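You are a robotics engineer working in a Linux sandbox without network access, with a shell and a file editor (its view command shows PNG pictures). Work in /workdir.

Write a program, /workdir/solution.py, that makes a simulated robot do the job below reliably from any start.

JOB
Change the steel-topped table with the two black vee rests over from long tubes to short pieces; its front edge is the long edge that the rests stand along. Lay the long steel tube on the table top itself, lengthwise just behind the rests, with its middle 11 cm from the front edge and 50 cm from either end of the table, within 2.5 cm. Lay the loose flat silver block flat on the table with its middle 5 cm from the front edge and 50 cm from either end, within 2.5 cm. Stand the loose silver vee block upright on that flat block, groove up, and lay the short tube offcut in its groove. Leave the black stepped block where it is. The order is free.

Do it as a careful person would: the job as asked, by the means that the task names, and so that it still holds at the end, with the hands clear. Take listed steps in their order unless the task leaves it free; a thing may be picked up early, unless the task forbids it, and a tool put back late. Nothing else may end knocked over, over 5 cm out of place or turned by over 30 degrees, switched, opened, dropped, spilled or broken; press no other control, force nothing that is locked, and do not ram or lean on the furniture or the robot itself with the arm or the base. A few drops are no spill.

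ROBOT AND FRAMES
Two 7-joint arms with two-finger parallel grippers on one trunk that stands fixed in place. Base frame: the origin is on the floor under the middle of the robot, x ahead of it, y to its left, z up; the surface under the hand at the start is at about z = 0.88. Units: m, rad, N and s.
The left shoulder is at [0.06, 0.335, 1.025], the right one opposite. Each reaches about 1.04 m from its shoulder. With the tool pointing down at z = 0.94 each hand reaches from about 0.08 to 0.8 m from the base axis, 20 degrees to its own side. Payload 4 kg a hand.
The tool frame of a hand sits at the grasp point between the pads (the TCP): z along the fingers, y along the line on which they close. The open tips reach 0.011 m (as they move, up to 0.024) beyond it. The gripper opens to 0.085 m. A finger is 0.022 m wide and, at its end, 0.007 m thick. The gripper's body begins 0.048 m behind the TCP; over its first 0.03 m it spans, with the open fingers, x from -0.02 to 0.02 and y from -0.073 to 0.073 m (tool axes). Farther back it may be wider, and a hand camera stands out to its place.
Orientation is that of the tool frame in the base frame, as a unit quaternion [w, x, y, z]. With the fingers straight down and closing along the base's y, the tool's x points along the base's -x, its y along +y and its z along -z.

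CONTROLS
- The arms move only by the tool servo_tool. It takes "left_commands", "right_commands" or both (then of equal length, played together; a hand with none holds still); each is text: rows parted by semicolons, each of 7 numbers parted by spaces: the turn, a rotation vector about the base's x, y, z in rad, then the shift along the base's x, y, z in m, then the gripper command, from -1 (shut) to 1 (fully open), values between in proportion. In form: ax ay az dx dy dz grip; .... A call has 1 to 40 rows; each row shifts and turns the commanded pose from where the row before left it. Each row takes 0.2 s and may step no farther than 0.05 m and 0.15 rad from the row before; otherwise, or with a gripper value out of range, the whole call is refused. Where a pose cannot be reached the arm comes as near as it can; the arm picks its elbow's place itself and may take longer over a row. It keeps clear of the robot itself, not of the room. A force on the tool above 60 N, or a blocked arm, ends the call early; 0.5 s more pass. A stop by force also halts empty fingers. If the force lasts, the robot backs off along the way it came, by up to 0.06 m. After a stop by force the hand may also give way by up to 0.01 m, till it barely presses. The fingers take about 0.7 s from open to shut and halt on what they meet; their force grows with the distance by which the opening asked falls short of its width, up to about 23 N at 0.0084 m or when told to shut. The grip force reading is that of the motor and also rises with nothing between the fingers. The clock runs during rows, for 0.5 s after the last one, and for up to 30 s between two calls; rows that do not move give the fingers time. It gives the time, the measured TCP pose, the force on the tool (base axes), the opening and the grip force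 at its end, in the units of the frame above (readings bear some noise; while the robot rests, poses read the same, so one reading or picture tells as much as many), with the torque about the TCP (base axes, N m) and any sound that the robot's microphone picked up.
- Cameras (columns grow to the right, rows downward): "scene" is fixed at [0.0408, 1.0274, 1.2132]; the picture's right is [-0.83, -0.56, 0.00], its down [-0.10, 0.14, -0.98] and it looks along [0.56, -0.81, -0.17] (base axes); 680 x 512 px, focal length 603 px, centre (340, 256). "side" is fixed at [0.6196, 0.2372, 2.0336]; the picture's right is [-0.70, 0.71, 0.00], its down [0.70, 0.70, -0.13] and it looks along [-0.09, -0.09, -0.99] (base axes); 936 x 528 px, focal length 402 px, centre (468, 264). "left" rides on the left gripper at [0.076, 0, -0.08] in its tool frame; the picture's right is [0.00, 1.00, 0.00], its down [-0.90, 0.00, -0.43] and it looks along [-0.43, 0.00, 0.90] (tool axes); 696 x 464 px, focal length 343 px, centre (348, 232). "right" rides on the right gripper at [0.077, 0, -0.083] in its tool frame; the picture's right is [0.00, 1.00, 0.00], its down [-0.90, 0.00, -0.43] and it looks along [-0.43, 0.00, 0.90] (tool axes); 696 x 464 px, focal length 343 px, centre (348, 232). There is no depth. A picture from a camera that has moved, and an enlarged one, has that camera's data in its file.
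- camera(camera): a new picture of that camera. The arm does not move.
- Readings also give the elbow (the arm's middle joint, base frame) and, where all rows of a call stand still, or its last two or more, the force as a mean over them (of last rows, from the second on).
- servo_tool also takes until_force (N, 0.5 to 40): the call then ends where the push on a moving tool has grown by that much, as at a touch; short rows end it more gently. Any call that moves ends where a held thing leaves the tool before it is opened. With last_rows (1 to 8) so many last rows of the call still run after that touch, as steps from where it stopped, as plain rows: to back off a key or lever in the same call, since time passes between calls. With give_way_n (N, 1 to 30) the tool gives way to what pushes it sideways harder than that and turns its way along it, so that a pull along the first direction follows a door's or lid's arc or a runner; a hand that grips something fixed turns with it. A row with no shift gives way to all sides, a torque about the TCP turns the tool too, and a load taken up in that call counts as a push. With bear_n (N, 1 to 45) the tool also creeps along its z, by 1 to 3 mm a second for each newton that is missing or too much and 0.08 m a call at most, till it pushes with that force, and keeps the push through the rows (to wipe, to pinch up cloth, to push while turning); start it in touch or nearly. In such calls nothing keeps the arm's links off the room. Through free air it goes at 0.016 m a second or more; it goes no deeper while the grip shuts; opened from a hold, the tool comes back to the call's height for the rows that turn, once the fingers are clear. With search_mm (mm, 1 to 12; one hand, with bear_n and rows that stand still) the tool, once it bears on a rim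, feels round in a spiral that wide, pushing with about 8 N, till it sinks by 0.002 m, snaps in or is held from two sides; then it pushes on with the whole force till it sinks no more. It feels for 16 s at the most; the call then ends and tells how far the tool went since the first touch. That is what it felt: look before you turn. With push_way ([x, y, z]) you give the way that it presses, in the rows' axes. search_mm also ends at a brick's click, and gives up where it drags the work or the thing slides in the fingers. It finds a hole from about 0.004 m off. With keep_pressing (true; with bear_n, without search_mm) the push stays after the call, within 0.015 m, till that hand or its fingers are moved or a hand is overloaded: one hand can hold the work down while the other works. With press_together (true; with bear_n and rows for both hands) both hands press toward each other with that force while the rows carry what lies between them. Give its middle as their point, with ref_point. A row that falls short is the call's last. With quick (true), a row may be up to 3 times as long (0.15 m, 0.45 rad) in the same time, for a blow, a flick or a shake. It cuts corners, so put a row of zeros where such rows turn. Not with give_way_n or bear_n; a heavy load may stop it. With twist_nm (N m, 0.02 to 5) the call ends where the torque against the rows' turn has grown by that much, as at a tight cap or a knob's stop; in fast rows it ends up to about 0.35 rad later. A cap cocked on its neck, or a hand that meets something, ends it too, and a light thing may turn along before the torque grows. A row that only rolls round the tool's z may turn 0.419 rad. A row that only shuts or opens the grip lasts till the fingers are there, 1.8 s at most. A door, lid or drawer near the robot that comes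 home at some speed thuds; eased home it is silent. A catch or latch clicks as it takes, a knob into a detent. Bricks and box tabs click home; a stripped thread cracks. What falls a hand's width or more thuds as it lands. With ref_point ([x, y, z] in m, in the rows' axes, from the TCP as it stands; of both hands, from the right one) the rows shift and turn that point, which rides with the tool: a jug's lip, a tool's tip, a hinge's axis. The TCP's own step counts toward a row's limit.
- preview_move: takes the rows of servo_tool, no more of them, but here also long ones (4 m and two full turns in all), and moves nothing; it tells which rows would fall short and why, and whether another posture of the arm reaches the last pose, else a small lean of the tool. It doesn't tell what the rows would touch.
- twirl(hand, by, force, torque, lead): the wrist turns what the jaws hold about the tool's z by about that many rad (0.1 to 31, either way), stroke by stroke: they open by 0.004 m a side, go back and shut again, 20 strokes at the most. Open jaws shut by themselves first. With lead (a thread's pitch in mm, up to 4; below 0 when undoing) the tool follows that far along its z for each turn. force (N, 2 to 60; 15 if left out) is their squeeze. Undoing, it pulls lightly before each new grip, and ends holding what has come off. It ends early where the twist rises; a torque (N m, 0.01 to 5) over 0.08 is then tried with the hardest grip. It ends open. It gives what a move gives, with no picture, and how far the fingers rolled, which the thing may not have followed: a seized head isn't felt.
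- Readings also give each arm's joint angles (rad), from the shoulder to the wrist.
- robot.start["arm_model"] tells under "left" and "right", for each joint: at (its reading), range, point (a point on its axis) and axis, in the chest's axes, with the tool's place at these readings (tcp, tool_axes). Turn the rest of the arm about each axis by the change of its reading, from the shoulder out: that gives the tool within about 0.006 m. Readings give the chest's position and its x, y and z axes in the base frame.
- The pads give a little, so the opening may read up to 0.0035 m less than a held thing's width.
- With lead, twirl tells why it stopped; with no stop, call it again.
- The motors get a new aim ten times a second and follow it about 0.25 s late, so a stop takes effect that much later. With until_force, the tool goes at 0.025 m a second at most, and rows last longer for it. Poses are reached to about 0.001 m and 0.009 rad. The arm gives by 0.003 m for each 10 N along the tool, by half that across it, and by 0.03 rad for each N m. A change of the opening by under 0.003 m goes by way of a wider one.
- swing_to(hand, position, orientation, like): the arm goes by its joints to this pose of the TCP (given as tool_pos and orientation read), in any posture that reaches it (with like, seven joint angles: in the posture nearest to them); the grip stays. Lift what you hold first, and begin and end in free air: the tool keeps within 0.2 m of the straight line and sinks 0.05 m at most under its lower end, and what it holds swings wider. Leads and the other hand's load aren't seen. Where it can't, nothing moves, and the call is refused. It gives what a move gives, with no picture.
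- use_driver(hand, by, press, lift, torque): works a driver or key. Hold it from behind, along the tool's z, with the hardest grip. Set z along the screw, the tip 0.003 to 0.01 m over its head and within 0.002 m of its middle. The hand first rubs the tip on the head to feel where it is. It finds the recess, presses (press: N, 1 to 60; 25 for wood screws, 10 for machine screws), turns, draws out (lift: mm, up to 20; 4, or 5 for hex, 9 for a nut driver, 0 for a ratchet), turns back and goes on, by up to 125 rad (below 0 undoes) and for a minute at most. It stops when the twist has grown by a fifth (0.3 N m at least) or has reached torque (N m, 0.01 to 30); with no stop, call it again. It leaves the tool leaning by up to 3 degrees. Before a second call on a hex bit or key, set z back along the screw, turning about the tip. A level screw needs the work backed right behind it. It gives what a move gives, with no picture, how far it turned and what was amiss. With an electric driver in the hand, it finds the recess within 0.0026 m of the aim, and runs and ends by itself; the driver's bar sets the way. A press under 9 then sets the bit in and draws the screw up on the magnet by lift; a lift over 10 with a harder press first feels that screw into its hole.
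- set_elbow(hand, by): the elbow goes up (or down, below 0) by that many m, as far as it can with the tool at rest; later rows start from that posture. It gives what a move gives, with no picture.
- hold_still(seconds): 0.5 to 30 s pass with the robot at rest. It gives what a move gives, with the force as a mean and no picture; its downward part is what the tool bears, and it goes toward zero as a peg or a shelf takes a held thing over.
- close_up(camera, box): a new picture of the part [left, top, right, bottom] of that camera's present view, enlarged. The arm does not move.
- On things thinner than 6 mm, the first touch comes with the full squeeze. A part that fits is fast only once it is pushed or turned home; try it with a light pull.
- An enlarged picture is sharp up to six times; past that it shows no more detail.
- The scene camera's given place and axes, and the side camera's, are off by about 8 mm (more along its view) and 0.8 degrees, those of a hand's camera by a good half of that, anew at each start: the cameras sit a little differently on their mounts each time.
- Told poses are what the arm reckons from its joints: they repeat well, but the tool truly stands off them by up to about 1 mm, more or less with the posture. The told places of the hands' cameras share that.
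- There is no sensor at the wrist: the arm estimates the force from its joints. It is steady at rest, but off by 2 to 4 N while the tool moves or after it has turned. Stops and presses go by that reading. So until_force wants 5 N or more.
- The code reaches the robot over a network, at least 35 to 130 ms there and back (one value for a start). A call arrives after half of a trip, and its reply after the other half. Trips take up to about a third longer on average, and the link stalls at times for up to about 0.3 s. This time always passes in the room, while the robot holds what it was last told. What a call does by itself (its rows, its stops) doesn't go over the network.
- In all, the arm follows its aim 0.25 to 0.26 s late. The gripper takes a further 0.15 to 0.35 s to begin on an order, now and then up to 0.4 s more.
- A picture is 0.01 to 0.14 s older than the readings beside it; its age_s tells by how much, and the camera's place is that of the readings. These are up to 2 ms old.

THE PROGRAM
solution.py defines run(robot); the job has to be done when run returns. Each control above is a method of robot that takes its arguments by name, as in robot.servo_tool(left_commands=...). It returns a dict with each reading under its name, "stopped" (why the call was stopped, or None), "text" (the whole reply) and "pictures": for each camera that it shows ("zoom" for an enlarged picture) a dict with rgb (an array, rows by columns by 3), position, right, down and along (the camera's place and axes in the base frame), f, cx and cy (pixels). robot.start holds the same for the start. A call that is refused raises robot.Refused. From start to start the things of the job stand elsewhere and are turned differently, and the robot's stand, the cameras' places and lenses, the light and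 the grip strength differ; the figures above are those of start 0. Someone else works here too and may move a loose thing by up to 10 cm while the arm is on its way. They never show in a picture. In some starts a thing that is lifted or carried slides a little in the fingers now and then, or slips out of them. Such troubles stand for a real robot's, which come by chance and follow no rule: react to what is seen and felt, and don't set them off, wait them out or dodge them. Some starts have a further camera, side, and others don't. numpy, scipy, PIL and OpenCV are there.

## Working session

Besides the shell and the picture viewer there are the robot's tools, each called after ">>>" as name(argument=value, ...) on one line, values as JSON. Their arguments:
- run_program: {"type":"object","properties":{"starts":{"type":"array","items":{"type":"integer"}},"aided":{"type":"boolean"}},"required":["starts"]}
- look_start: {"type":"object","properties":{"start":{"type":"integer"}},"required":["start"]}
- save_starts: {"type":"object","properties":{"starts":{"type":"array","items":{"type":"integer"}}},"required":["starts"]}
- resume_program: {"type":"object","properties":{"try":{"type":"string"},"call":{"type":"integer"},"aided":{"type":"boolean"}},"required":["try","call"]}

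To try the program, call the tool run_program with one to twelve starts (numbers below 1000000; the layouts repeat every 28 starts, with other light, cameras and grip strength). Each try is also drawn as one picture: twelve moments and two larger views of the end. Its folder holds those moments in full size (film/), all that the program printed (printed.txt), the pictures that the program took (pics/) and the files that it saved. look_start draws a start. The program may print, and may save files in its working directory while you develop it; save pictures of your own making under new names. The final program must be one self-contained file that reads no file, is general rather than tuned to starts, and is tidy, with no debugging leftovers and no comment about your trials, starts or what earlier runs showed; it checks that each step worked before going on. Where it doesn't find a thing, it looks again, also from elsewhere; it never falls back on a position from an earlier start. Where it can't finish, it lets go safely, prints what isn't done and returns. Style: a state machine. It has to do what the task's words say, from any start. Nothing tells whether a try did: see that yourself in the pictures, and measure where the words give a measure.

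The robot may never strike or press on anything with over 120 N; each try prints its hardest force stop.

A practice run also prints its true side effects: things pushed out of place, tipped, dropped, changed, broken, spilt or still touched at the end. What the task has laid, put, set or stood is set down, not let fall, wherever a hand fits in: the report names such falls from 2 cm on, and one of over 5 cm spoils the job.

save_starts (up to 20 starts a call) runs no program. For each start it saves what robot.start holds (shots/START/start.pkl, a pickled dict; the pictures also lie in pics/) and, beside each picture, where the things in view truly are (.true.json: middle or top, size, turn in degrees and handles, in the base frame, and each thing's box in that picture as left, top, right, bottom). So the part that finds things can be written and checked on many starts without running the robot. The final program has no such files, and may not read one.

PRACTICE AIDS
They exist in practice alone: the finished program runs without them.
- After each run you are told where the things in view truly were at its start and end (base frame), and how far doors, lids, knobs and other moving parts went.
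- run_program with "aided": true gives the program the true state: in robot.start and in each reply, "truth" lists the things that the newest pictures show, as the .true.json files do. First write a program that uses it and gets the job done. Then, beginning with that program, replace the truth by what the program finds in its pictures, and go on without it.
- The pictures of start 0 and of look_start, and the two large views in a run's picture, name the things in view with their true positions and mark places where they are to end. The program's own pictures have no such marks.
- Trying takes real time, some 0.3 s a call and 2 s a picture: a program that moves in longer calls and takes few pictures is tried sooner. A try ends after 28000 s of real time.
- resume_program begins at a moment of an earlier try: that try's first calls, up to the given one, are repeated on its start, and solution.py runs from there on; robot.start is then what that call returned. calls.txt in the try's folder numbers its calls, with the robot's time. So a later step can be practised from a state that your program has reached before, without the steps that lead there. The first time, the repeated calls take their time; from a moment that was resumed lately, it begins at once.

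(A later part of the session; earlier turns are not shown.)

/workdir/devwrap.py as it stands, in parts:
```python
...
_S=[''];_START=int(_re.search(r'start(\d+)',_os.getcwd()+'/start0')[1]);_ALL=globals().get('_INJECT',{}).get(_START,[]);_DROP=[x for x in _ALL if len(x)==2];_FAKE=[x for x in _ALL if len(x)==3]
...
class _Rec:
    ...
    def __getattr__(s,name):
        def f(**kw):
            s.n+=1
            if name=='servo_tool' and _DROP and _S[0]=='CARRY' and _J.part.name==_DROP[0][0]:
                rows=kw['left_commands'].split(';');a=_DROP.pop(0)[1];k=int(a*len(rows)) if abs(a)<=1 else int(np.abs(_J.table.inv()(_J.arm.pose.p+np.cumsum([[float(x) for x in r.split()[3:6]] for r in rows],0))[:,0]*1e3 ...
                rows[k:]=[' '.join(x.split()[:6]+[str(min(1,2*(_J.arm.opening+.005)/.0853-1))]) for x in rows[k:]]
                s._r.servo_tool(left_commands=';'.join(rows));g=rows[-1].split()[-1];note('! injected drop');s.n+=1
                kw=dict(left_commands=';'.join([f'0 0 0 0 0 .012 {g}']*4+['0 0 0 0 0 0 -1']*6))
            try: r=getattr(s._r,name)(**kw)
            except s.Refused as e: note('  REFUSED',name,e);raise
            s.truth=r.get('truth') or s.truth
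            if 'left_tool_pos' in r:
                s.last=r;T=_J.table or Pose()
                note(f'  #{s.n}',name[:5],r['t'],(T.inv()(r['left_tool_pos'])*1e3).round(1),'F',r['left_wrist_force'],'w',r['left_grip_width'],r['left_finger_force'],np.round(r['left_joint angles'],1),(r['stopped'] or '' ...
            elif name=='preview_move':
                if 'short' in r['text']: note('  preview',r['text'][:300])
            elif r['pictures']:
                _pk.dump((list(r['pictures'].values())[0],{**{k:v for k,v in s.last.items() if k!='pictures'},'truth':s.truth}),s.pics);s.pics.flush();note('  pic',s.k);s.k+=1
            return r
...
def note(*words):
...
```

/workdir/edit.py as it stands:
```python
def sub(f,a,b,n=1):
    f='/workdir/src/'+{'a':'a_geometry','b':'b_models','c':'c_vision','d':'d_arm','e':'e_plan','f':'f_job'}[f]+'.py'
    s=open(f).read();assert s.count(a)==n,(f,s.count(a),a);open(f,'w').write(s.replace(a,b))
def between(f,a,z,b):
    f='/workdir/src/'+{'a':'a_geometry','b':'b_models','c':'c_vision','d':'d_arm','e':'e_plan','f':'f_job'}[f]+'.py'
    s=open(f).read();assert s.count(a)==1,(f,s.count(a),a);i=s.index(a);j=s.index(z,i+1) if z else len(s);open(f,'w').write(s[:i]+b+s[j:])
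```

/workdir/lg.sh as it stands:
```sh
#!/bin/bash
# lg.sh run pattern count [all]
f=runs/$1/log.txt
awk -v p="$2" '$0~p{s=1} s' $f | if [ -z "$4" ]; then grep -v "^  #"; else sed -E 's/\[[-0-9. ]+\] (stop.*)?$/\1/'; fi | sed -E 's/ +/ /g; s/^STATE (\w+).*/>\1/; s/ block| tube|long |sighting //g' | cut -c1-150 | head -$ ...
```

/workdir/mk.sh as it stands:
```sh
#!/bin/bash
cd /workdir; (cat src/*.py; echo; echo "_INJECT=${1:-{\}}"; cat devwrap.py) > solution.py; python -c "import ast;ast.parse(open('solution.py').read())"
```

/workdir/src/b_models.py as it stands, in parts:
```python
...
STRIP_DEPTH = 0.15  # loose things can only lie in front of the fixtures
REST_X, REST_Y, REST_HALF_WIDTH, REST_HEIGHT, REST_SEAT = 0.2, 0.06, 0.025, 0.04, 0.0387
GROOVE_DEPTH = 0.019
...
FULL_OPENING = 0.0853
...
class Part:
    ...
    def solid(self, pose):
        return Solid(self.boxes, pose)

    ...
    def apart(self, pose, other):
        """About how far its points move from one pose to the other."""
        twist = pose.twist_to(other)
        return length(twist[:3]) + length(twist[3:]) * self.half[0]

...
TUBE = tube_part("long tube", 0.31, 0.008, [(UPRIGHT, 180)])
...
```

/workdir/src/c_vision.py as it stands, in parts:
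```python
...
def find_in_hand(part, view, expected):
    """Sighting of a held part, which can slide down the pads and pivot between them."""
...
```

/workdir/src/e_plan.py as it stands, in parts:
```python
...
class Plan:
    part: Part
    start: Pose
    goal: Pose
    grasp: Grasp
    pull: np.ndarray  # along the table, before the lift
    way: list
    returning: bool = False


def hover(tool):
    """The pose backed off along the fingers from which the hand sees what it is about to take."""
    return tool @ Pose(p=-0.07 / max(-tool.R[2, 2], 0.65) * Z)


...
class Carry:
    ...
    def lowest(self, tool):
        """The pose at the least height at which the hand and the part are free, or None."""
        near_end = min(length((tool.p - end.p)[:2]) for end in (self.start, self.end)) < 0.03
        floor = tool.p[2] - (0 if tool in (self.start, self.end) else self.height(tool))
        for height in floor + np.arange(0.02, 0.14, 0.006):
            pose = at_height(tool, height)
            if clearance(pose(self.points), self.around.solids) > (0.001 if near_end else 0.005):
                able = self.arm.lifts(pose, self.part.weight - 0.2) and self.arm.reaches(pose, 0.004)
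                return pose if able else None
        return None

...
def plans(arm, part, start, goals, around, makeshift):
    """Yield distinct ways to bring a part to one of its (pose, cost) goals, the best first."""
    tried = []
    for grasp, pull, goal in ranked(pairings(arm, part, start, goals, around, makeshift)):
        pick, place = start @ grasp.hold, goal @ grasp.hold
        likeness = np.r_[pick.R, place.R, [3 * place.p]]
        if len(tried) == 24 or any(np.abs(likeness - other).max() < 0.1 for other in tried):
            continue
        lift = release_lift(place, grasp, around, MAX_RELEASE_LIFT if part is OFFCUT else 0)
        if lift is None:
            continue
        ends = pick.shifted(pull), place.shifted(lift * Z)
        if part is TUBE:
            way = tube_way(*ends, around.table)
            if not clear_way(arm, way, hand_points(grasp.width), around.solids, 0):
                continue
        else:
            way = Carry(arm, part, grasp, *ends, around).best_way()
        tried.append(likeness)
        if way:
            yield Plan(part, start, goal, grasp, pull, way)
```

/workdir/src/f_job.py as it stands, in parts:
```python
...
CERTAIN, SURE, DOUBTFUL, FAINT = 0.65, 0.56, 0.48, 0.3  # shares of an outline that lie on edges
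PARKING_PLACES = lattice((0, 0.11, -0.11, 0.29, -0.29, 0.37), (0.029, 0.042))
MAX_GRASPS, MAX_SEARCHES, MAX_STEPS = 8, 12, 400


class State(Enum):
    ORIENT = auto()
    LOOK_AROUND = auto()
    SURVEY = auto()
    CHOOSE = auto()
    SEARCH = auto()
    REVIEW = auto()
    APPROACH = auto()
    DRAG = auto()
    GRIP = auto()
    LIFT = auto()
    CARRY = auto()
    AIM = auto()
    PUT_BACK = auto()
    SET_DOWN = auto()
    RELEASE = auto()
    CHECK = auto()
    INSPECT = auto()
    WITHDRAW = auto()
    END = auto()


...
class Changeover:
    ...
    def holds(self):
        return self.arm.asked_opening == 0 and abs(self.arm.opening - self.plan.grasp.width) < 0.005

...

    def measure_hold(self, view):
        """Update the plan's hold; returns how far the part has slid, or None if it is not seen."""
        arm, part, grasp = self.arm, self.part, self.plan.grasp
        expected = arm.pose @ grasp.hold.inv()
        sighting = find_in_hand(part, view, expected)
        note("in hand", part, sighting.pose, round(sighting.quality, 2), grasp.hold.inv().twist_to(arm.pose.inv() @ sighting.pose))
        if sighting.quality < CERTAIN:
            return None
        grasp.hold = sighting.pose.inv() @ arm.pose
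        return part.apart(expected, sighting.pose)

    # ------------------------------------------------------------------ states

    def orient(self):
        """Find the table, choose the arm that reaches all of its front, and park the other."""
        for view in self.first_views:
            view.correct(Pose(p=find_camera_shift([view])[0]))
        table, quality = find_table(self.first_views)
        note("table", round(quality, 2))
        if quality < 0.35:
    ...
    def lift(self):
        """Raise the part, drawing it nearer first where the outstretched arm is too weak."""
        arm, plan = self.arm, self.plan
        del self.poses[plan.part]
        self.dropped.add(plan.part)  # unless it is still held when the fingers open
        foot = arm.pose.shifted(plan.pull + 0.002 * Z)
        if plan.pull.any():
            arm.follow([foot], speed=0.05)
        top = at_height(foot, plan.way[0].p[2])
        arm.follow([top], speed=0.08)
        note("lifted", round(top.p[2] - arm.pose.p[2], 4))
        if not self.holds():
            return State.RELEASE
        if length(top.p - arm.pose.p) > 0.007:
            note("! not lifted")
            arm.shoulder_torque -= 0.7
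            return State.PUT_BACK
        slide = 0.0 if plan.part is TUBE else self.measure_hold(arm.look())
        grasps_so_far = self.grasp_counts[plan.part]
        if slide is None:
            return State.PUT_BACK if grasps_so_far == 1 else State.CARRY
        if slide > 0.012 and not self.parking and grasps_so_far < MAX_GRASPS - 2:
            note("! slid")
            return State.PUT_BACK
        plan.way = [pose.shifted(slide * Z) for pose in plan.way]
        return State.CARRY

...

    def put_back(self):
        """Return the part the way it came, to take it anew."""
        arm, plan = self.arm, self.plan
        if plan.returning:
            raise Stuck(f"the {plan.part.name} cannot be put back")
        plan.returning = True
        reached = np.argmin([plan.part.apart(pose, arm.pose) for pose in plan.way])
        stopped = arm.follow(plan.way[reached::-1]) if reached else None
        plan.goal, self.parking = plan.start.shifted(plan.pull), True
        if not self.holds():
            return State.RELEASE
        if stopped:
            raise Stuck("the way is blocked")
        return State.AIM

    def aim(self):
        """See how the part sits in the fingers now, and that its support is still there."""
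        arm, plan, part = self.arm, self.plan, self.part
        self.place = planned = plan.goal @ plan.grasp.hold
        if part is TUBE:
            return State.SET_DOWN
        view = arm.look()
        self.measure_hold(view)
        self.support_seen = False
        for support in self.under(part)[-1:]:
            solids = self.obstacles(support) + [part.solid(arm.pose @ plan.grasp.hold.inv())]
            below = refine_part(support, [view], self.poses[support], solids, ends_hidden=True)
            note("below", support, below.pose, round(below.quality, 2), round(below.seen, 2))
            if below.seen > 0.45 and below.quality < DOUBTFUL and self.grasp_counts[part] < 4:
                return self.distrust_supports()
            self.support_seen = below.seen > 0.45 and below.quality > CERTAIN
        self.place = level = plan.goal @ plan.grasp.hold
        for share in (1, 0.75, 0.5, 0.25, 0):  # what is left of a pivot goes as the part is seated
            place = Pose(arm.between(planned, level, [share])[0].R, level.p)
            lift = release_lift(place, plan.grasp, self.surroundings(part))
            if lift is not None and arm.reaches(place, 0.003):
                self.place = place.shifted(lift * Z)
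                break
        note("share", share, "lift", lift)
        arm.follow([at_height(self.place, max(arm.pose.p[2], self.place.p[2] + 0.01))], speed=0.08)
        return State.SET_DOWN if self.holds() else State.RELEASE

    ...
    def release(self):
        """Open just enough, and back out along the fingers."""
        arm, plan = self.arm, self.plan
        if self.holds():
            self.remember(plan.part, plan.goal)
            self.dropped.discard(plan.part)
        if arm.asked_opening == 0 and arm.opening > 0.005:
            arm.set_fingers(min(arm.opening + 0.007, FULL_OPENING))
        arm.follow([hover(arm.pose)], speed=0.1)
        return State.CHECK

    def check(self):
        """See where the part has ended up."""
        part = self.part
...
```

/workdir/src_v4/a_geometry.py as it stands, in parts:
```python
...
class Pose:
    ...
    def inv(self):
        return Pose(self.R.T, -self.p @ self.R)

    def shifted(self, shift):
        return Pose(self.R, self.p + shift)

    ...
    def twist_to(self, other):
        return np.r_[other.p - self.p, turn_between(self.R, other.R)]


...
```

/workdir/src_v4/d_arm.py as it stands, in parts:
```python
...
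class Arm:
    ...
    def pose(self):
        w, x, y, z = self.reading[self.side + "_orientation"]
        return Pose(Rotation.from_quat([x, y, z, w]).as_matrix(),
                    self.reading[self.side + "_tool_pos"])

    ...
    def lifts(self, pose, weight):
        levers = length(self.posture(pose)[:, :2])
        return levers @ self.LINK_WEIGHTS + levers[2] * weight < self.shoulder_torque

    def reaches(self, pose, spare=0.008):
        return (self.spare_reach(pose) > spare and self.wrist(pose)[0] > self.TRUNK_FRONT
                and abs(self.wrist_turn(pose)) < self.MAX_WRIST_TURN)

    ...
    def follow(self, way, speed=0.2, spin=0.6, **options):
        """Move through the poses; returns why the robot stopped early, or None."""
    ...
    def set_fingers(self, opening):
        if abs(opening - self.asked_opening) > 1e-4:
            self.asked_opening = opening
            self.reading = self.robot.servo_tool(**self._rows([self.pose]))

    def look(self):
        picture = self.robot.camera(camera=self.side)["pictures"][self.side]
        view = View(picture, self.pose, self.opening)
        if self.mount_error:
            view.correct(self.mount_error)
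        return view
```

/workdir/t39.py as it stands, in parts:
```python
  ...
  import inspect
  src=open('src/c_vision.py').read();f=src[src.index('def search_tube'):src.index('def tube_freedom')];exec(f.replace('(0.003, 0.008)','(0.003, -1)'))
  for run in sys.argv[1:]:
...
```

```bash
cd /workdir && python - <<'E'
from edit import *
sub('c','(0.003, 0.008)','(0.003, 0.005)')
sub('b','REST_X, REST_Y, REST_HALF_WIDTH, REST_HEIGHT, REST_SEAT = 0.2, 0.06, 0.025, 0.04, 0.0387','REST_X, REST_Y, REST_HALF_WIDTH, REST_HEIGHT = 0.2, 0.06, 0.025, 0.04')
sub('e','''    way: list
    returning: bool = False
''','''    way: list  # of the tool, from above the start to above the goal
    hold: Pose  # the grasp's hold as it was last seen
    slide: float = 0.0  # how far that is from the planned one
    reached: int = 0  # along the way
    returning: bool = False

    @property
    def raised_way(self):
        return [pose.shifted(self.slide * Z) for pose in self.way]
''')
sub('e','Plan(part, start, goal, grasp, pull, way)','Plan(part, start, goal, grasp, pull, way, grasp.hold)')
sub('e','np.arange(0.02, 0.14, 0.006)','np.arange(0.02, 0.14, 0.007)')
sub('e','''                able = self.arm.lifts(pose, self.part.weight - 0.2) and self.arm.reaches(pose, 0.004)
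                return pose if able else None
''','''                lifts = self.arm.lifts(pose, self.part.weight - 0.2)
                return pose if lifts and self.arm.reaches(pose, 0.004) else None
''')
sub('f','''MAX_GRASPS, MAX_SEARCHES, MAX_STEPS = 8, 12, 400
''','''LEG_STEPS = 3  # steps of a carry between two looks at the held part
MAX_SLIDE = 0.012
MAX_GRASPS, MAX_SEARCHES, MAX_STEPS = 8, 12, 1000
''')
sub('f','''    LIFT = auto()
''','''    LIFT = auto()
    WATCH = auto()
''')
between('f','    def measure_hold(','    # ------------------------------------------------------------------ states','''    def measure_hold(self, view):
        """Update how the part sits in the fingers; says whether it was seen there."""
        arm, part, plan = self.arm, self.part, self.plan
        planned = arm.pose @ plan.grasp.hold.inv()
        sighting = find_in_hand(part, view, planned)
        note("in hand", part, sighting.pose, round(sighting.quality, 2), plan.grasp.hold.inv().twist_to(arm.pose.inv() @ sighting.pose))
        seen = sighting.quality > CERTAIN
        if seen:
            plan.hold = sighting.pose.inv() @ arm.pose
        plan.slide = part.apart(planned, sighting.pose) if seen else 2 * MAX_SLIDE
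        return seen

''')
between('f','        slide = 0.0 if plan.part is TUBE','    def put_back(','''        return State.CARRY if plan.part is TUBE else State.WATCH

    def watch(self):
        """See that the part has not slid far in the fingers."""
        attempt = self.grasp_counts[self.part]
        if self.measure_hold(self.arm.look()):
            anew = self.plan.slide > MAX_SLIDE and not self.parking and attempt < MAX_GRASPS - 2
        else:
            anew = attempt == 1 and self.plan.reached == 0
        note("! slid" if anew else "slide", round(self.plan.slide, 4))
        return State.PUT_BACK if anew else State.CARRY

    def carry(self):
        """Take the part along the next leg of its way."""
        arm, plan = self.arm, self.plan
        leg = plan.raised_way[plan.reached + 1:][:LEG_STEPS]
        self.likely_at[plan.part] = arm.pose.p
        stopped = arm.follow(leg, speed=0.13 if plan.part is TUBE else 0.2)
        plan.reached += len(leg)
        if not self.holds():
            return State.RELEASE
        if stopped:
            return State.PUT_BACK
        return State.WATCH if plan.reached + 1 < len(plan.way) else State.AIM

''')
sub('f','''        reached = np.argmin([plan.part.apart(pose, arm.pose) for pose in plan.way])
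        stopped = arm.follow(plan.way[reached::-1]) if reached else None
''','''        nearest = np.argmin([plan.part.apart(pose, arm.pose) for pose in plan.way])
        stopped = arm.follow(plan.raised_way[nearest::-1]) if nearest else None
''')
sub('f','part.solid(arm.pose @ plan.grasp.hold.inv())]','part.solid(arm.pose @ plan.hold.inv())]')
sub('f','self.place = level = plan.goal @ plan.grasp.hold','self.place = level = plan.goal @ plan.hold')
s=open('devwrap.py').read()
a=s.index("            if name=='servo_tool' and _DROP");b=s.index("            try: r=getattr")
s=s[:a]+'''            if name=='servo_tool' and _DROP and _S[0]=='CARRY' and _J.part.name==_DROP[0][0] and _J.plan.reached>=_DROP[0][1]:
                _DROP.pop(0);g=min(1,2*(_J.arm.opening+.005)/.0853-1)
                s._r.servo_tool(left_commands=f'0 0 0 0 0 0 {g}');s._r.servo_tool(left_commands='0 0 0 0 0 0 -1');note('! injected drop');s.n+=2
'''+s[b:]
open('devwrap.py','w').write(s)
E
cat anom.py; grep -n REST_SEAT *.py src/*.py | cut -c1-80; ./mk.sh "{113:[],118:[('vee block',3)],119:[('flat block',3),('vee block',6)],120:[('vee block',12)],121:[('flat block',9)]}"
```

```text
import sys,re,glob,numpy as np
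def vec(s): return np.array([float(x) for x in s.split()])
for d in sorted(sum([glob.glob(f'runs/{a}*') for a in sys.argv[1:]],[]),key=lambda d:(d[:8],int(re.search(r'start(\d+)',d).group(1)))):
    out=[];L=open(d+'/log.txt').read().split('\n');last={};grips={};state=None
    for l in L:
        if l.startswith('STATE'):
            state=l.split()[1];name=' '.join(l.split()[2:])
            if state=='GRIP': grips[name]=grips.get(name,0)+1;last.pop(name,None)
            if state=='SEARCH': out.append('SEARCH:'+name.split()[0 if 'block' in name else 1])
        m=re.match(r'(sighting|in hand) (\w+ \w+) \[(.*?)\] yaw (\S+) tilt (\S+) (\S+) (.*)',l)
        if m:
            k,name,p,yaw,tilt,q,rest=m.groups();p=vec(p);n=name.split()[0 if 'block' in name else 1]
            t=re.search(r'TRUE \[(.*?)\] (\S+) (\S+)',rest)
            if float(q)<0.6: out.append(f'{state[:4]}:{n} q{q}')
            if t:
                tp=vec(t.group(1));e=p-tp
                if np.linalg.norm(e[:2])>2.7 or abs(e[2])>4.5: out.append(f'{state[:4]}:{n} err{e.round(0)} q{q}')
                if name in last and np.linalg.norm(last[name]-tp)>3 and k=='sighting': out.append(f'MOVED {n} {last[name].round()}->{tp.round()}')
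                if k=='sighting': last[name]=tp
            if k=='in hand':
                s=re.match(r'\[(.*?)\]',rest)
                if s:
                    s=vec(s.group(1))
                    if np.linalg.norm(s[:3])>0.004 or abs(s[4])>0.08: out.append(f'slide {n} {(s[[0,2]]*1e3).round()} {s[4]*57.3:.0f}deg(tilt {tilt} true {t.group(3) if t else "?"})')
        m=re.match(r'  #(\d+).* F \[(.*?)\] w',l)
        if m:
            F=np.linalg.norm(eval(m[2]))
            if F>(30 if state=='SET_DOWN' else 16): out.append(f'F{F:.0f}@{state[:5]}:{name[:6]}#{m[1]}')
        if 'left the tool' in l and l.startswith('  #'): out.append('DROP '+name)
        if l.startswith('left ') and float(l.split()[1])>0.0045: out.append(f'left {name} {float(l.split()[1])*1e3:.0f}')
        for w in ('no way','blocked','REFUSED','  preview','Traceback','!'):
            if l.startswith(w) or (w=='REFUSED' and w in l):
                w=l[:60] if w=='!' else w.strip()
                if not out or not out[-1].startswith(w): out.append(w+' ')
                else: out[-1]+='+'
    print(d[5:],list(grips.values()),'; '.join(out))
sol_v1_dev.py:185:REST_X, REST_Y, REST_HALF_WIDTH, REST_HEIGHT, REST_SEAT = 0.2,
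sol_v1_dev.py:631:    for height in (REST_SEAT, 0.028, TUBE_RADIUS):
solution.py:205:REST_X, REST_Y, REST_HALF_WIDTH, REST_HEIGHT, REST_SEAT = 0.2, 0
```

>>> run_program(starts=[113,118,119,120,121,122,123,124], aided=true)

```text
start 113: the program ran to its end; ended at 335 s after 222 calls; force stops 0; side effects: none; picture: runs/024_start113/film.png
truly, at the start (base frame, m): long tube middle [0.608, 0.241, 0.919], turned -135.0 degrees; transfer table top [0.615, 0.233, 0.88], turned -135.0 degrees; setup block middle [0.87, 0.502, 0.892], turned -45.0 degrees; vee block middle [0.389, -0.051, 0.902], turned 12.0 degrees; tube offcut middle [0.295, -0.084, 0.892], turned -64.0 degrees
truly, at the end (base frame, m): long tube middle [0.635, 0.214, 0.892], turned -135.0 degrees; transfer table top [0.615, 0.233, 0.88], turned -135.0 degrees; setup block middle [0.602, 0.248, 0.892], turned -135.0 degrees; vee block middle [0.602, 0.248, 0.927], turned 135.0 degrees; tube offcut middle [0.602, 0.248, 0.949], turned -45.0 degrees
The table is changed over.

start 118: the program ran to its end; ended at 320 s after 211 calls; force stops 0; side effects: none; picture: runs/024_start118/film.png
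truly, at the start (base frame, m): long tube middle [0.608, 0.24, 0.919], turned -135.0 degrees; transfer table top [0.615, 0.233, 0.88], turned -135.0 degrees; setup block middle [0.854, 0.511, 0.892], turned -81.0 degrees; vee block middle [0.273, -0.064, 0.902], turned 48.0 degrees; tube offcut middle [0.334, 0.02, 0.892], turned -135.0 degrees
truly, at the end (base frame, m): long tube middle [0.635, 0.214, 0.892], turned -135.0 degrees; transfer table top [0.615, 0.233, 0.88], turned -135.0 degrees; setup block middle [0.601, 0.246, 0.892], turned -135.0 degrees; vee block middle [0.602, 0.247, 0.927], turned 136.0 degrees; tube offcut middle [0.601, 0.247, 0.949], turned -44.0 degrees; step block middle [0.926, 0.573, 0.905], turned -45.0 degrees
The table is changed over.

start 119: the program ran to its end; ended at 384 s after 255 calls; force stops 0; side effects: none; picture: runs/024_start119/film.png
truly, at the start (base frame, m): long tube middle [0.608, 0.241, 0.919], turned -135.0 degrees; transfer table top [0.615, 0.233, 0.88], turned -135.0 degrees; setup block middle [0.87, 0.502, 0.892], turned -45.0 degrees; vee block middle [0.331, -0.027, 0.902], turned -165.0 degrees; tube offcut middle [0.361, 0.064, 0.892], turned -137.0 degrees
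truly, at the end (base frame, m): long tube middle [0.634, 0.214, 0.892], turned -135.0 degrees; transfer table top [0.615, 0.233, 0.88], turned -135.0 degrees; setup block middle [0.601, 0.247, 0.892], turned -135.0 degrees; vee block middle [0.601, 0.246, 0.927], turned -45.0 degrees; tube offcut middle [0.601, 0.246, 0.949], turned -45.0 degrees
The table is changed over.

start 120: the program ran to its end; ended at 326 s after 212 calls; force stops 0; side effects: none; picture: runs/024_start120/film.png
truly, at the start (base frame, m): long tube middle [0.608, 0.17, 0.919], turned -135.0 degrees; transfer table top [0.615, 0.163, 0.88], turned -135.0 degrees; setup block middle [0.882, 0.441, 0.892], turned 72.0 degrees; vee block middle [0.274, -0.131, 0.902], turned 40.0 degrees; tube offcut middle [0.356, -0.122, 0.892], turned 144.0 degrees
truly, at the end (base frame, m): long tube middle [0.634, 0.143, 0.892], turned -135.0 degrees; transfer table top [0.615, 0.163, 0.88], turned -135.0 degrees; setup block middle [0.602, 0.176, 0.892], turned 45.0 degrees; vee block middle [0.602, 0.176, 0.927], turned -45.0 degrees; tube offcut middle [0.602, 0.176, 0.949], turned 135.0 degrees; step block middle [0.926, 0.502, 0.905], turned -45.0 degrees
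The table is changed over.

start 121: the program ran to its end; ended at 291 s after 195 calls; force stops 0; side effects: none; picture: runs/024_start121/film.png
truly, at the start (base frame, m): long tube middle [0.608, 0.24, 0.919], turned -135.0 degrees; transfer table top [0.615, 0.233, 0.88], turned -135.0 degrees; setup block middle [0.87, 0.502, 0.892], turned -45.0 degrees; vee block middle [0.274, -0.041, 0.902], turned -54.0 degrees; tube offcut middle [0.375, -0.012, 0.892], turned 140.0 degrees
truly, at the end (base frame, m): long tube middle [0.635, 0.215, 0.892], turned -135.0 degrees; transfer table top [0.615, 0.233, 0.88], turned -135.0 degrees; setup block middle [0.602, 0.248, 0.892], turned -135.0 degrees; vee block middle [0.602, 0.248, 0.927], turned -45.0 degrees; tube offcut middle [0.602, 0.248, 0.949], turned 135.0 degrees
The table is changed over.

start 122: the program ran to its end; ended at 271 s after 181 calls; force stops 0; side effects: none; picture: runs/024_start122/film.png
truly, at the start (base frame, m): long tube middle [0.608, 0.241, 0.919], turned -135.0 degrees; transfer table top [0.615, 0.233, 0.88], turned -135.0 degrees; setup block middle [0.866, 0.528, 0.892], turned 116.0 degrees; vee block middle [0.378, -0.056, 0.902], turned -155.0 degrees; tube offcut middle [0.299, -0.008, 0.892], turned 58.0 degrees
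truly, at the end (base frame, m): long tube middle [0.634, 0.214, 0.892], turned -135.0 degrees; transfer table top [0.615, 0.233, 0.88], turned -135.0 degrees; setup block middle [0.6, 0.246, 0.892], turned 45.0 degrees; vee block middle [0.601, 0.248, 0.927], turned -45.0 degrees; tube offcut middle [0.6, 0.248, 0.949], turned 135.0 degrees
The table is changed over.

start 123: the program ran to its end; ended at 276 s after 189 calls; force stops 0; side effects: none; picture: runs/024_start123/film.png
truly, at the start (base frame, m): long tube middle [0.608, 0.17, 0.919], turned -135.0 degrees; transfer table top [0.615, 0.163, 0.88], turned -135.0 degrees; setup block middle [0.88, 0.419, 0.892], turned 93.0 degrees; vee block middle [0.268, -0.151, 0.902], turned -146.0 degrees; tube offcut middle [0.409, -0.127, 0.892], turned 43.0 degrees
truly, at the end (base frame, m): long tube middle [0.635, 0.144, 0.892], turned -135.0 degrees; transfer table top [0.615, 0.163, 0.88], turned -135.0 degrees; setup block middle [0.602, 0.175, 0.892], turned 45.0 degrees; vee block middle [0.602, 0.175, 0.927], turned 135.0 degrees; tube offcut middle [0.602, 0.175, 0.949], turned 135.0 degrees
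The table is changed over.

start 124: the program ran to its end; ended at 452 s after 280 calls; force stops 0; side effects: none; picture: runs/024_start124/film.png
truly, at the start (base frame, m): long tube middle [0.608, 0.17, 0.919], turned -135.0 degrees; transfer table top [0.615, 0.163, 0.88], turned -135.0 degrees; setup block middle [0.882, 0.436, 0.892], turned 131.0 degrees; vee block middle [0.303, -0.151, 0.902], turned 36.0 degrees; tube offcut middle [0.334, -0.051, 0.892], turned -135.0 degrees
truly, at the end (base frame, m): long tube middle [0.635, 0.144, 0.892], turned -135.0 degrees; transfer table top [0.615, 0.163, 0.88], turned -135.0 degrees; setup block middle [0.593, 0.186, 0.892], turned 45.0 degrees; vee block middle [0.593, 0.187, 0.927], turned 45.0 degrees; tube offcut middle [0.593, 0.187, 0.949], turned -135.0 degrees
The table is changed over.
```

```bash
cd /workdir && python - <<'E'
s=open('anom.py').read()
s=s.replace("if np.linalg.norm(s[:3])>0.004 or abs(s[4])>0.08: out","ds=s-prev;prev=s\n                    if np.linalg.norm(ds[:3])>0.004 or abs(ds[4])>0.08: out")
s=s.replace("if state=='GRIP': grips","if state=='GRIP': prev=0;grips")
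s=s.replace("if float(q)<0.6:","if float(q)<(0.6 if k=='sighting' else .75):").replace("abs(e[2])>4.5","abs(e[2])>6.5")
open('anom.py','w').write(s)
E
python anom.py 024 | cut -c1-900; tail -qn1 runs/024*/log.txt; for s in 113 124; do grep -E "^slide|^! slid|^plan" runs/024_start$s/log.txt | sed -E 's/^plan (\w+).*/\n\1:/; s/slide 0.0//' | tr '\n' ' '; echo; done
```

```text
024_start113 [1, 2, 1, 1] slide flat [-7. 12.] 1deg(tilt 1 true 2); ! slid 0.0149 
024_start118 [1, 1, 2, 1] ! injected drop ; slide vee [-13.  30.] 1deg(tilt 1 true 0); ! slid 0.0327 ; slide vee [-3.  3.] 0deg(tilt 1 true 0)
024_start119 [1, 2, 2, 1] ! injected drop ; SEARCH:flat; ! injected drop ; slide vee [-0. 23.] 1deg(tilt 1 true 0); ! slid 0.0229 
024_start120 [1, 1, 2, 1] slide vee [-2.  4.] -0deg(tilt 0 true 0); ! injected drop ; slide vee [-14.  24.] -2deg(tilt 2 true 0); ! slid 0.0288 ; slide vee [-2.  4.] -1deg(tilt 1 true 0)
024_start121 [1, 2, 1, 1] left long tube 5; ! injected drop ; DROP flat block; SEARCH:flat
024_start122 [1, 1, 1, 1] 
024_start123 [1, 1, 1, 1] preview ; slide vee [-2.  2.] -1deg(tilt 0 true 0)
024_start124 [1, 2, 3, 1] DROP flat block; SEARCH:flat; slide flat [-3.  5.] 0deg(tilt 0 true 1); slide vee [-5.  6.] 4deg(tilt 4 true 5); slide vee [-1.  2.] 13deg(tilt 13 true 10); slide vee [-7.  8.] 15deg(tilt 15 true 14); ! slid 0.0181 ; left vee block 16; CHEC:vee q0.54; CHEC:vee err[-0. -1. -9.] q0.54; SEARCH:vee; DROP vee block; SEARCH:vee
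real 570.8083498477936 cpu 67.529549415
real 560.1657621860504 cpu 62.179768197
real 653.7456343173981 cpu 83.075600446
real 542.6626415252686 cpu 60.048564715
real 504.1898844242096 cpu 62.092625502
real 470.7432668209076 cpu 57.274050934
real 501.78781819343567 cpu 62.512259363
real 747.1971759796143 cpu 116.406464441
 long:  flat: 023 017 017 02 017 061 ! slid 0.0149  flat: 011 02 008 012 009 025 018 014 016  vee: 015 013 02 015 019 01 012 014 01 013 015 012  tube: 014 014 012 017 004 019 02 024 
 long:  flat: 019 011 019 013 023  flat: 032 023 062 062 059 057  vee: 038 024 094 106 111 085 09 ! slid 0.0181  vee: 011 014  vee: 016 017 021 019 019 018  tube: 019 017 021 033 029 023 
```

```bash
cd /workdir && ./lg.sh 024_start124 "STATE APPROACH vee" 150 all | cut -c1-230
```

```text
>APPROACH plan vee [-0.2 37.8 47.5] yaw -90.1 tilt 0 pick [443.1 70.5 30.3] yaw 81.3 tilt 38 0.055 0.077 pull 0.0 
 #130 servo 219.3 [357.3 100.3 222.9] F [-1.0, 0.1, 0.5] w 0.0773 0.1 
 #131 servo 222.4 [435.7 18.1 100.1] F [1.1, -0.1, 1.1] w 0.0773 0.1  pic 36
vee [443.5 70.5 22.5] yaw 171.3 tilt 0 0.87 1.0 TRUE [442.5 71. 22.8] 171.0 0
>GRIP  #133 servo 223.9 [435.2 16.6 99.8] F [0.8, -1.0, 0.5] w 0.0773 0.0 
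 #134 servo 229.5 [443. 69.2 31.7] F [-0.6, 1.4, -0.1] w 0.0773 0.1 
 #135 servo 231.3 [443. 69.1 31.8] F [-0.9, 1.5, -0.3] w 0.0547 43.2 
>LIFT  #136 servo 232.9 [443.2 70.2 50.7] F [-0.8, 0.5, -9.6] w 0.0547 43.2 
lifted -0.0004
>WATCH pic 37
in hand vee [443.3 71.3 39.4] yaw 171.3 tilt 1 0.87 [-0.0018 0. 0.003 -0. 0.0097 0. ] TRUE [443.3 71.7 41.8] 171.0 0
slide 0.0038
>CARRY  #138 servo 234.8 [378.5 76.5 55.6] F [-0.6, 0.2, -8.0] w 0.0547 44.0 
>WATCH pic 38
in hand vee [378.7 78.2 46. ] yaw 171.2 tilt 1 0.9 [-0.0002 -0.0001 0.002 0. 0.0114 -0. ] TRUE [378.2 78.8 47.8] 171.0 0
slide 0.0024
>CARRY  #140 servo 237.5 [316.2 54. 80.7] F [-1.1, 0.6, -7.5] w 0.0547 43.6 
>WATCH pic 39
in hand vee [316.2 54.3 65.6] yaw 171.3 tilt 4 0.86 [-0.0047 -0. 0.0056 0. 0.0759 0. ] TRUE [316. 54.8 68.8] 171.0 5
slide 0.0094
>CARRY  #142 servo 239.4 [251.4 52.2 100.8] F [-2.8, -0.2, -8.0] w 0.0547 44.2 
>WATCH pic 40
in hand vee [251.5 52.9 84.3] yaw 171.3 tilt 4 0.86 [-0.0052 -0. 0.007 0. 0.0677 -0. ] TRUE [250.9 53.4 88.8] 171.0 5
slide 0.0106
>CARRY  #144 servo 241.4 [187.6 53.9 102.5] F [-1.8, -0.2, -7.6] w 0.0547 44.0 
>WATCH pic 41
in hand vee [187.7 54.4 85.5] yaw 171.3 tilt 4 0.86 [-0.0057 0.0001 0.0073 0. 0.0666 -0. ] TRUE [187.3 54.9 89.8] 171.0 5
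slide 0.0111
>CARRY  #146 servo 243.2 [130.5 41.1 85.4] F [-1.2, 0.2, -7.7] w 0.0547 43.9 
>WATCH pic 42
in hand vee [130.6 41.4 71.7] yaw 174.0 tilt 5 0.88 [-0.0038 0. 0.0045 0. 0.0935 -0. ] TRUE [130. 41.5 72.8] 174.0 5
slide 0.0085
>CARRY  #148 servo 246.0 [107.6 41.6 59.4] F [-1.6, 0.1, -8.7] w 0.0547 44.1 
>WATCH pic 43
in hand vee [107.4 42.9 49. ] yaw -167.0 tilt 13 0.88 [-0.0011 0. 0.0025 0. 0.2269 -0. ] TRUE [106.7 42.2 44.8] -167.0 10
slide 0.009
>CARRY  #150 servo 247.9 [87.2 42. 75.5] F [-0.2, 0.6, -8.5] w 0.0547 43.5 
>WATCH pic 44
in hand vee [87.1 42. 56.7] yaw -147.3 tilt 15 0.93 [-0.0072 0. 0.0083 0. 0.2571 -0. ] TRUE [86.1 42.9 58.8] -147.0 14
! slid 0.0181
>PUT_BACK  #152 servo 253.8 [443.5 70.7 68.6] F [-0.2, 0.0, -6.9] w 0.0547 43.7 
>AIM pic 45
in hand vee [443.8 70.8 51.1] yaw 171.4 tilt 14 0.85 [-0.0062 0.0002 0.0075 0. 0.256 0. ] TRUE [443.3 71.7 51.8] 171.0 14
share 0.25 lift 0.0
 #154 servo 255.2 [443.8 74.4 68.2] F [-0.8, 0.5, -8.0] w 0.0547 43.1 
>SET_DOWN  #155 servo 257.4 [444. 73.9 55.2] F [0.6, 0.8, -7.2] w 0.0547 43.4 stopped in row 8 (left hand): the force on the tool changed by as much as was aske
 #156 servo 258.9 [443.3 74.9 55.1] F [-0.5, -0.2, -7.6] w 0.0547 43.6 stopped in row 4 (left hand): the force on the tool changed by as much as was a
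left 0.0156
>RELEASE  #157 servo 260.1 [443.6 74.7 55.9] F [-1.3, -1.0, -0.3] w 0.0616 0.0 
 #158 servo 262.3 [436.1 28.5 125.4] F [0.2, -0.3, -0.5] w 0.0616 0.0 
>CHECK pic 46
 #161 servo 265.7 [420.1 0.1 212.2] F [0.4, -0.5, -0.1] w 0.0851 0.0  pic 47
 #164 servo 268.4 [358.4 99.6 222.3] F [-1.4, -0.5, -0.1] w 0.0851 0.1  pic 48
vee [442.2 69.8 22.5] yaw 173.2 tilt 0 0.54 2.7 TRUE [442.5 71. 31.8] 173.0 24
 #166 set_e 270.8 [358.4 99.9 222.3] F [-0.6, -1.4, -0.5] w 0.0851 0.0 
>CHOOSE >SEARCH  #168 servo 273.2 [372.6 -2.4 210.4] F [-1.1, -1.6, 0.2] w 0.0851 0.0  pic 49
 #171 servo 275.8 [303. 91.1 219.4] F [-0.5, -0.3, -0.7] w 0.0851 0.0  pic 50
 #174 servo 278.9 [477.3 48.8 219.8] F [-0.1, -0.5, 0.5] w 0.0851 0.0  pic 51
 #177 servo 282.0 [402.7 -71. 173.8] F [0.3, -1.3, 1.0] w 0.0851 0.0  pic 52
 #180 servo 284.9 [278.3 -13.1 193.8] F [-0.7, -0.5, 0.5] w 0.0851 0.0  pic 53
flat [-0.7 38.1 12.5] yaw 0.1 tilt 0 0.8 1.7 TRUE [-0.8 38. 12.8] -180.0 0
tube offcut [350.2 22. 12.5] yaw 0.8 tilt 0 0.76 5.0 TRUE [349.9 22.2 12.8] 0.0 0
vee [442.2 71.2 30.8] yaw 173.2 tilt 24 0.78 4.8 TRUE [442.5 71. 31.8] 173.0 24
>CHOOSE >APPROACH plan vee [-0.7 38.1 47.5] yaw -89.9 tilt 0 pick [442.2 70.6 36.2] yaw 82.9 tilt 38 0.055 0.077 pull 0.0 
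 #184 servo 306.7 [278.3 -13.1 193.8] F [-1.1, -0.6, 0.1] w 0.0773 0.0 
 #185 servo 309.5 [435.7 18.1 106.9] F [0.1, -0.8, -0.3] w 0.0773 0.0  pic 54
vee [442.2 70.8 30.8] yaw 173.6 tilt 24 0.88 1.0 TRUE [442.5 71. 31.8] 173.0 24
>GRIP  #187 servo 311.0 [436.9 16.5 106.1] F [-0.5, -1.6, -0.3] w 0.0773 0.1 
 #188 servo 316.8 [442.9 70.2 36.8] F [0.7, 0.4, 1.9] w 0.0773 0.2 
 #189 servo 318.6 [442.6 70. 36.8] F [2.4, 1.8, 2.6] w 0.0552 43.3 
>LIFT  #190 servo 320.2 [443.7 70.7 56.2] F [0.2, 0.5, -9.1] w 0.0552 42.9 
lifted -0.0
>WATCH pic 55
in hand vee [443.6 70.8 49.9] yaw 173.9 tilt 24 0.81 [-0.001 -0.0001 0.0005 -0. 0.0011 0. ] TRUE [443.3 71.7 50.8] 173.0 24
slide 0.0011
>CARRY  #192 servo 322.1 [377.6 64.9 58.1] F [0.2, 0.8, -8.4] w 0.0552 43.3 
>WATCH pic 56
in hand vee [377.5 65.4 51.5] yaw 173.2 tilt 24 0.89 [-0.0008 -0.0001 0.0009 0. 0.0077 -0. ] TRUE [376.8 66.1 52.8] 173.0 24
slide 0.0014
>CARRY  #194 servo 324.6 [358.8 78.9 58.9] F [1.3, 1.5, 3.4] w 0.0 33.7 
>RELEASE  #195 servo 325.8 [360.2 70.1 66.3] F [0.1, 0.4, 0.3] w 0.0 34.6 stopped in row 3 (left hand): the held thing left the tool; the commanded pose is now
>CHECK >CHOOSE >SEARCH  #197 servo 328.6 [361.5 -2.2 210.7] F [0.0, 0.4, 0.2] w 0.0851 0.1  pic 57
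 #200 servo 331.3 [289.5 88.7 219.4] F [-0.5, 0.9, 0.2] w 0.0851 0.0  pic 58
 #203 servo 334.4 [465.4 51.3 219.8] F [1.0, 1.8, -0.5] w 0.0851 0.1  pic 59
 #206 servo 337.5 [305.2 -52.3 173.7] F [-0.9, 1.1, -0.2] w 0.0851 0.1  pic 60
 #209 servo 340.4 [444.6 -52.9 193.8] F [1.2, 0.9, -0.7] w 0.0851 0.0  pic 61
flat [-1.1 38. 12.5] yaw 0.5 tilt 0 0.81 1.4 TRUE [-0.8 38. 12.8] -180.0 0
tube offcut [350. 21.8 12.5] yaw -0.0 tilt 0 0.74 5.0 TRUE [349.9 22.2 12.8] 0.0 0
vee [383.6 92.4 22.5] yaw 10.1 tilt 0 0.77 4.9 TRUE [383.2 92.2 22.8] -170.0 0
>CHOOSE >APPROACH plan vee [-1.1 38. 47.5] yaw 0.5 tilt 0 pick [382.1 92.1 33.2] yaw -169.9 tilt 23 0.05 0.058 pull 0.0 
 #213 servo 362.1 [444.4 -53.1 194.2] F [0.4, 0.8, -0.2] w 0.0584 0.1 
 #214 servo 367.4 [352.5 87.8 103.4] F [0.1, 1.1, 0.7] w 0.0584 0.1  pic 62
vee [385. 92.5 22.5] yaw 9.8 tilt 0 0.84 1.0 TRUE [383.2 92.2 22.8] -170.0 0
>GRIP  #216 servo 368.9 [354.4 87.2 103.9] F [-0.1, 0.6, 0.0] w 0.0584 0.2 
 #217 servo 374.1 [384.2 92.9 32.8] F [1.0, 0.3, 0.3] w 0.0584 0.1 
```

```bash
cd /workdir && python - <<'E'
from edit import *
between('f','    def watch(','    def carry(','''    def watch(self):
        """Take the part anew if it has slid far in the fingers with most of the way ahead."""
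        plan, attempt = self.plan, self.grasp_counts[self.part]
        if self.measure_hold(self.arm.look()):
            anew = (plan.slide > MAX_SLIDE and plan.reached < 0.4 * len(plan.way)
                    and not self.parking and attempt < MAX_GRASPS - 2)
        else:
            anew = plan.reached == 0 and attempt == 1
        note("! slid" if anew else "slide", round(plan.slide, 4))
        return State.PUT_BACK if anew else State.CARRY

''')
sub('f','''            arm.set_fingers(min(arm.opening + 0.007, FULL_OPENING))
        arm.follow([hover(arm.pose)], speed=0.1)
        return State.CHECK
''','''            arm.set_fingers(min(arm.opening + 0.007, FULL_OPENING))
        above = hover(arm.pose)
        if arm.follow([above], speed=0.1) and plan.part in self.dropped:
            arm.follow([above], speed=0.1)  # the robot may stop for a loss only now
        return State.CHECK
''')
E
./mk.sh
```

```text
(no output)
```

>>> run_program(starts=[124,125,126,127,128,129,130,131,132,133], aided=true)

```text
start 124: the program ran to its end; ended at 255 s after 172 calls; force stops 0; side effects: none; picture: runs/025_start124/film.png
truly, at the start (base frame, m): long tube middle [0.608, 0.17, 0.919], turned -135.0 degrees; transfer table top [0.615, 0.163, 0.88], turned -135.0 degrees; setup block middle [0.882, 0.436, 0.892], turned 131.0 degrees; vee block middle [0.303, -0.151, 0.902], turned 36.0 degrees; tube offcut middle [0.334, -0.051, 0.892], turned -135.0 degrees
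truly, at the end (base frame, m): long tube middle [0.635, 0.144, 0.892], turned -135.0 degrees; transfer table top [0.615, 0.163, 0.88], turned -135.0 degrees; setup block middle [0.603, 0.176, 0.892], turned 45.0 degrees; vee block middle [0.603, 0.176, 0.927], turned 45.0 degrees; tube offcut middle [0.602, 0.175, 0.949], turned -135.0 degrees; step block middle [0.926, 0.502, 0.905], turned -45.0 degrees
The table is changed over.

start 125: the program ran to its end; ended at 257 s after 179 calls; force stops 0; side effects: none; picture: runs/025_start125/film.png
truly, at the start (base frame, m): long tube middle [0.608, 0.24, 0.919], turned -135.0 degrees; transfer table top [0.615, 0.233, 0.88], turned -135.0 degrees; setup block middle [0.888, 0.498, 0.892], turned 12.0 degrees; vee block middle [0.286, -0.048, 0.902], turned 55.0 degrees; tube offcut middle [0.349, 0.011, 0.892], turned 127.0 degrees
truly, at the end (base frame, m): long tube middle [0.635, 0.214, 0.892], turned -135.0 degrees; transfer table top [0.615, 0.233, 0.88], turned -135.0 degrees; setup block middle [0.594, 0.257, 0.892], turned 45.0 degrees; vee block middle [0.594, 0.255, 0.927], turned 135.0 degrees; tube offcut middle [0.594, 0.256, 0.949], turned 135.0 degrees
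The table is changed over.

start 126: the program ran to its end; ended at 247 s after 165 calls; force stops 0; side effects: none; picture: runs/025_start126/film.png
truly, at the start (base frame, m): long tube middle [0.608, 0.17, 0.919], turned -135.0 degrees; transfer table top [0.615, 0.163, 0.88], turned -135.0 degrees; setup block middle [0.85, 0.453, 0.892], turned 30.0 degrees; vee block middle [0.306, -0.146, 0.902], turned 31.0 degrees; tube offcut middle [0.375, -0.078, 0.892], turned 134.0 degrees
truly, at the end (base frame, m): long tube middle [0.635, 0.144, 0.892], turned -135.0 degrees; transfer table top [0.615, 0.163, 0.88], turned -135.0 degrees; setup block middle [0.593, 0.186, 0.892], turned 45.0 degrees; vee block middle [0.594, 0.187, 0.927], turned 135.0 degrees; tube offcut middle [0.594, 0.187, 0.949], turned 135.0 degrees
The table is changed over.

start 127: the program ran to its end; ended at 266 s after 179 calls; force stops 0; side effects: none; picture: runs/025_start127/film.png
truly, at the start (base frame, m): long tube middle [0.608, 0.17, 0.919], turned -135.0 degrees; transfer table top [0.615, 0.163, 0.88], turned -135.0 degrees; setup block middle [0.875, 0.45, 0.892], turned -129.0 degrees; vee block middle [0.272, -0.117, 0.902], turned -38.0 degrees; tube offcut middle [0.379, -0.103, 0.892], turned 177.0 degrees
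truly, at the end (base frame, m): long tube middle [0.634, 0.143, 0.892], turned -135.0 degrees; transfer table top [0.615, 0.163, 0.88], turned -135.0 degrees; setup block middle [0.594, 0.187, 0.892], turned -135.0 degrees; vee block middle [0.594, 0.185, 0.927], turned -45.0 degrees; tube offcut middle [0.594, 0.185, 0.949], turned -45.0 degrees
The table is changed over.

start 128: the program ran to its end; ended at 255 s after 174 calls; force stops 0; side effects: none; picture: runs/025_start128/film.png
truly, at the start (base frame, m): long tube middle [0.608, 0.17, 0.919], turned -135.0 degrees; transfer table top [0.615, 0.163, 0.88], turned -135.0 degrees; setup block middle [0.901, 0.428, 0.892], turned -86.0 degrees; vee block middle [0.281, -0.124, 0.902], turned -102.0 degrees; tube offcut middle [0.334, -0.051, 0.892], turned -135.0 degrees
truly, at the end (base frame, m): long tube middle [0.635, 0.144, 0.892], turned -135.0 degrees; transfer table top [0.615, 0.163, 0.88], turned -135.0 degrees; setup block middle [0.601, 0.176, 0.892], turned -135.0 degrees; vee block middle [0.601, 0.176, 0.927], turned -45.0 degrees; tube offcut middle [0.601, 0.176, 0.949], turned -45.0 degrees
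The table is changed over.

start 129: the program ran to its end; ended at 275 s after 180 calls; force stops 0; side effects: none; picture: runs/025_start129/film.png
truly, at the start (base frame, m): long tube middle [0.608, 0.24, 0.919], turned -135.0 degrees; transfer table top [0.615, 0.233, 0.88], turned -135.0 degrees; setup block middle [0.87, 0.502, 0.892], turned -45.0 degrees; vee block middle [0.263, -0.054, 0.902], turned 65.0 degrees; tube offcut middle [0.369, -0.024, 0.892], turned 143.0 degrees
truly, at the end (base frame, m): long tube middle [0.635, 0.214, 0.892], turned -135.0 degrees; setup block middle [0.602, 0.247, 0.892], turned -135.0 degrees; vee block middle [0.603, 0.247, 0.927], turned 135.0 degrees; tube offcut middle [0.602, 0.247, 0.949], turned 135.0 degrees; step block middle [0.926, 0.573, 0.905], turned -45.0 degrees
The table is changed over.

start 130: the program ran to its end; ended at 254 s after 178 calls; force stops 0; side effects: none; picture: runs/025_start130/film.png
truly, at the start (base frame, m): long tube middle [0.608, 0.24, 0.919], turned -135.0 degrees; transfer table top [0.615, 0.233, 0.88], turned -135.0 degrees; setup block middle [0.863, 0.522, 0.892], turned 139.0 degrees; vee block middle [0.274, -0.059, 0.902], turned -47.0 degrees; tube offcut middle [0.334, 0.02, 0.892], turned -135.0 degrees
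truly, at the end (base frame, m): long tube middle [0.635, 0.214, 0.892], turned -135.0 degrees; transfer table top [0.615, 0.233, 0.88], turned -135.0 degrees; setup block middle [0.603, 0.248, 0.892], turned 45.0 degrees; vee block middle [0.603, 0.248, 0.927], turned -44.0 degrees; tube offcut middle [0.603, 0.248, 0.949], turned -44.0 degrees
The table is changed over.

start 131: the program ran to its end; ended at 305 s after 206 calls; force stops 0; side effects: none; picture: runs/025_start131/film.png
truly, at the start (base frame, m): long tube middle [0.608, 0.24, 0.919], turned -135.0 degrees; transfer table top [0.615, 0.233, 0.88], turned -135.0 degrees; setup block middle [0.848, 0.517, 0.892], turned 110.0 degrees; vee block middle [0.39, -0.053, 0.902], turned 42.0 degrees; tube offcut middle [0.334, 0.02, 0.892], turned -135.0 degrees
truly, at the end (base frame, m): long tube middle [0.635, 0.214, 0.892], turned -135.0 degrees; transfer table top [0.615, 0.233, 0.88], turned -135.0 degrees; setup block middle [0.602, 0.247, 0.892], turned 45.0 degrees; vee block middle [0.602, 0.246, 0.927], turned -45.0 degrees; tube offcut middle [0.602, 0.246, 0.949], turned -45.0 degrees
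The table is changed over.

start 132: the program ran to its end; ended at 262 s after 176 calls; force stops 0; side effects: none; picture: runs/025_start132/film.png
truly, at the start (base frame, m): long tube middle [0.608, 0.24, 0.919], turned -135.0 degrees; transfer table top [0.615, 0.233, 0.88], turned -135.0 degrees; setup block middle [0.87, 0.531, 0.892], turned -13.0 degrees; vee block middle [0.296, -0.062, 0.902], turned 100.0 degrees; tube offcut middle [0.362, -0.016, 0.892], turned 158.0 degrees
truly, at the end (base frame, m): long tube middle [0.634, 0.214, 0.892], turned -135.0 degrees; transfer table top [0.615, 0.233, 0.88], turned -135.0 degrees; setup block middle [0.594, 0.256, 0.892], turned 45.0 degrees; vee block middle [0.593, 0.257, 0.927], turned 135.0 degrees; tube offcut middle [0.593, 0.257, 0.949], turned 135.0 degrees
The table is changed over.

start 133: the program ran to its end; ended at 267 s after 184 calls; force stops 0; side effects: none; picture: runs/025_start133/film.png
truly, at the start (base frame, m): long tube middle [0.608, 0.17, 0.919], turned -135.0 degrees; transfer table top [0.615, 0.163, 0.88], turned -135.0 degrees; setup block middle [0.87, 0.431, 0.892], turned -45.0 degrees; vee block middle [0.38, -0.105, 0.902], turned 53.0 degrees; tube offcut middle [0.257, -0.141, 0.892], turned 84.0 degrees
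truly, at the end (base frame, m): long tube middle [0.635, 0.143, 0.892], turned -135.0 degrees; setup block middle [0.601, 0.177, 0.892], turned -135.0 degrees; vee block middle [0.602, 0.178, 0.927], turned 135.0 degrees; tube offcut middle [0.601, 0.178, 0.949], turned 135.0 degrees; step block middle [0.926, 0.502, 0.905], turned -45.0 degrees
The table is changed over.
```

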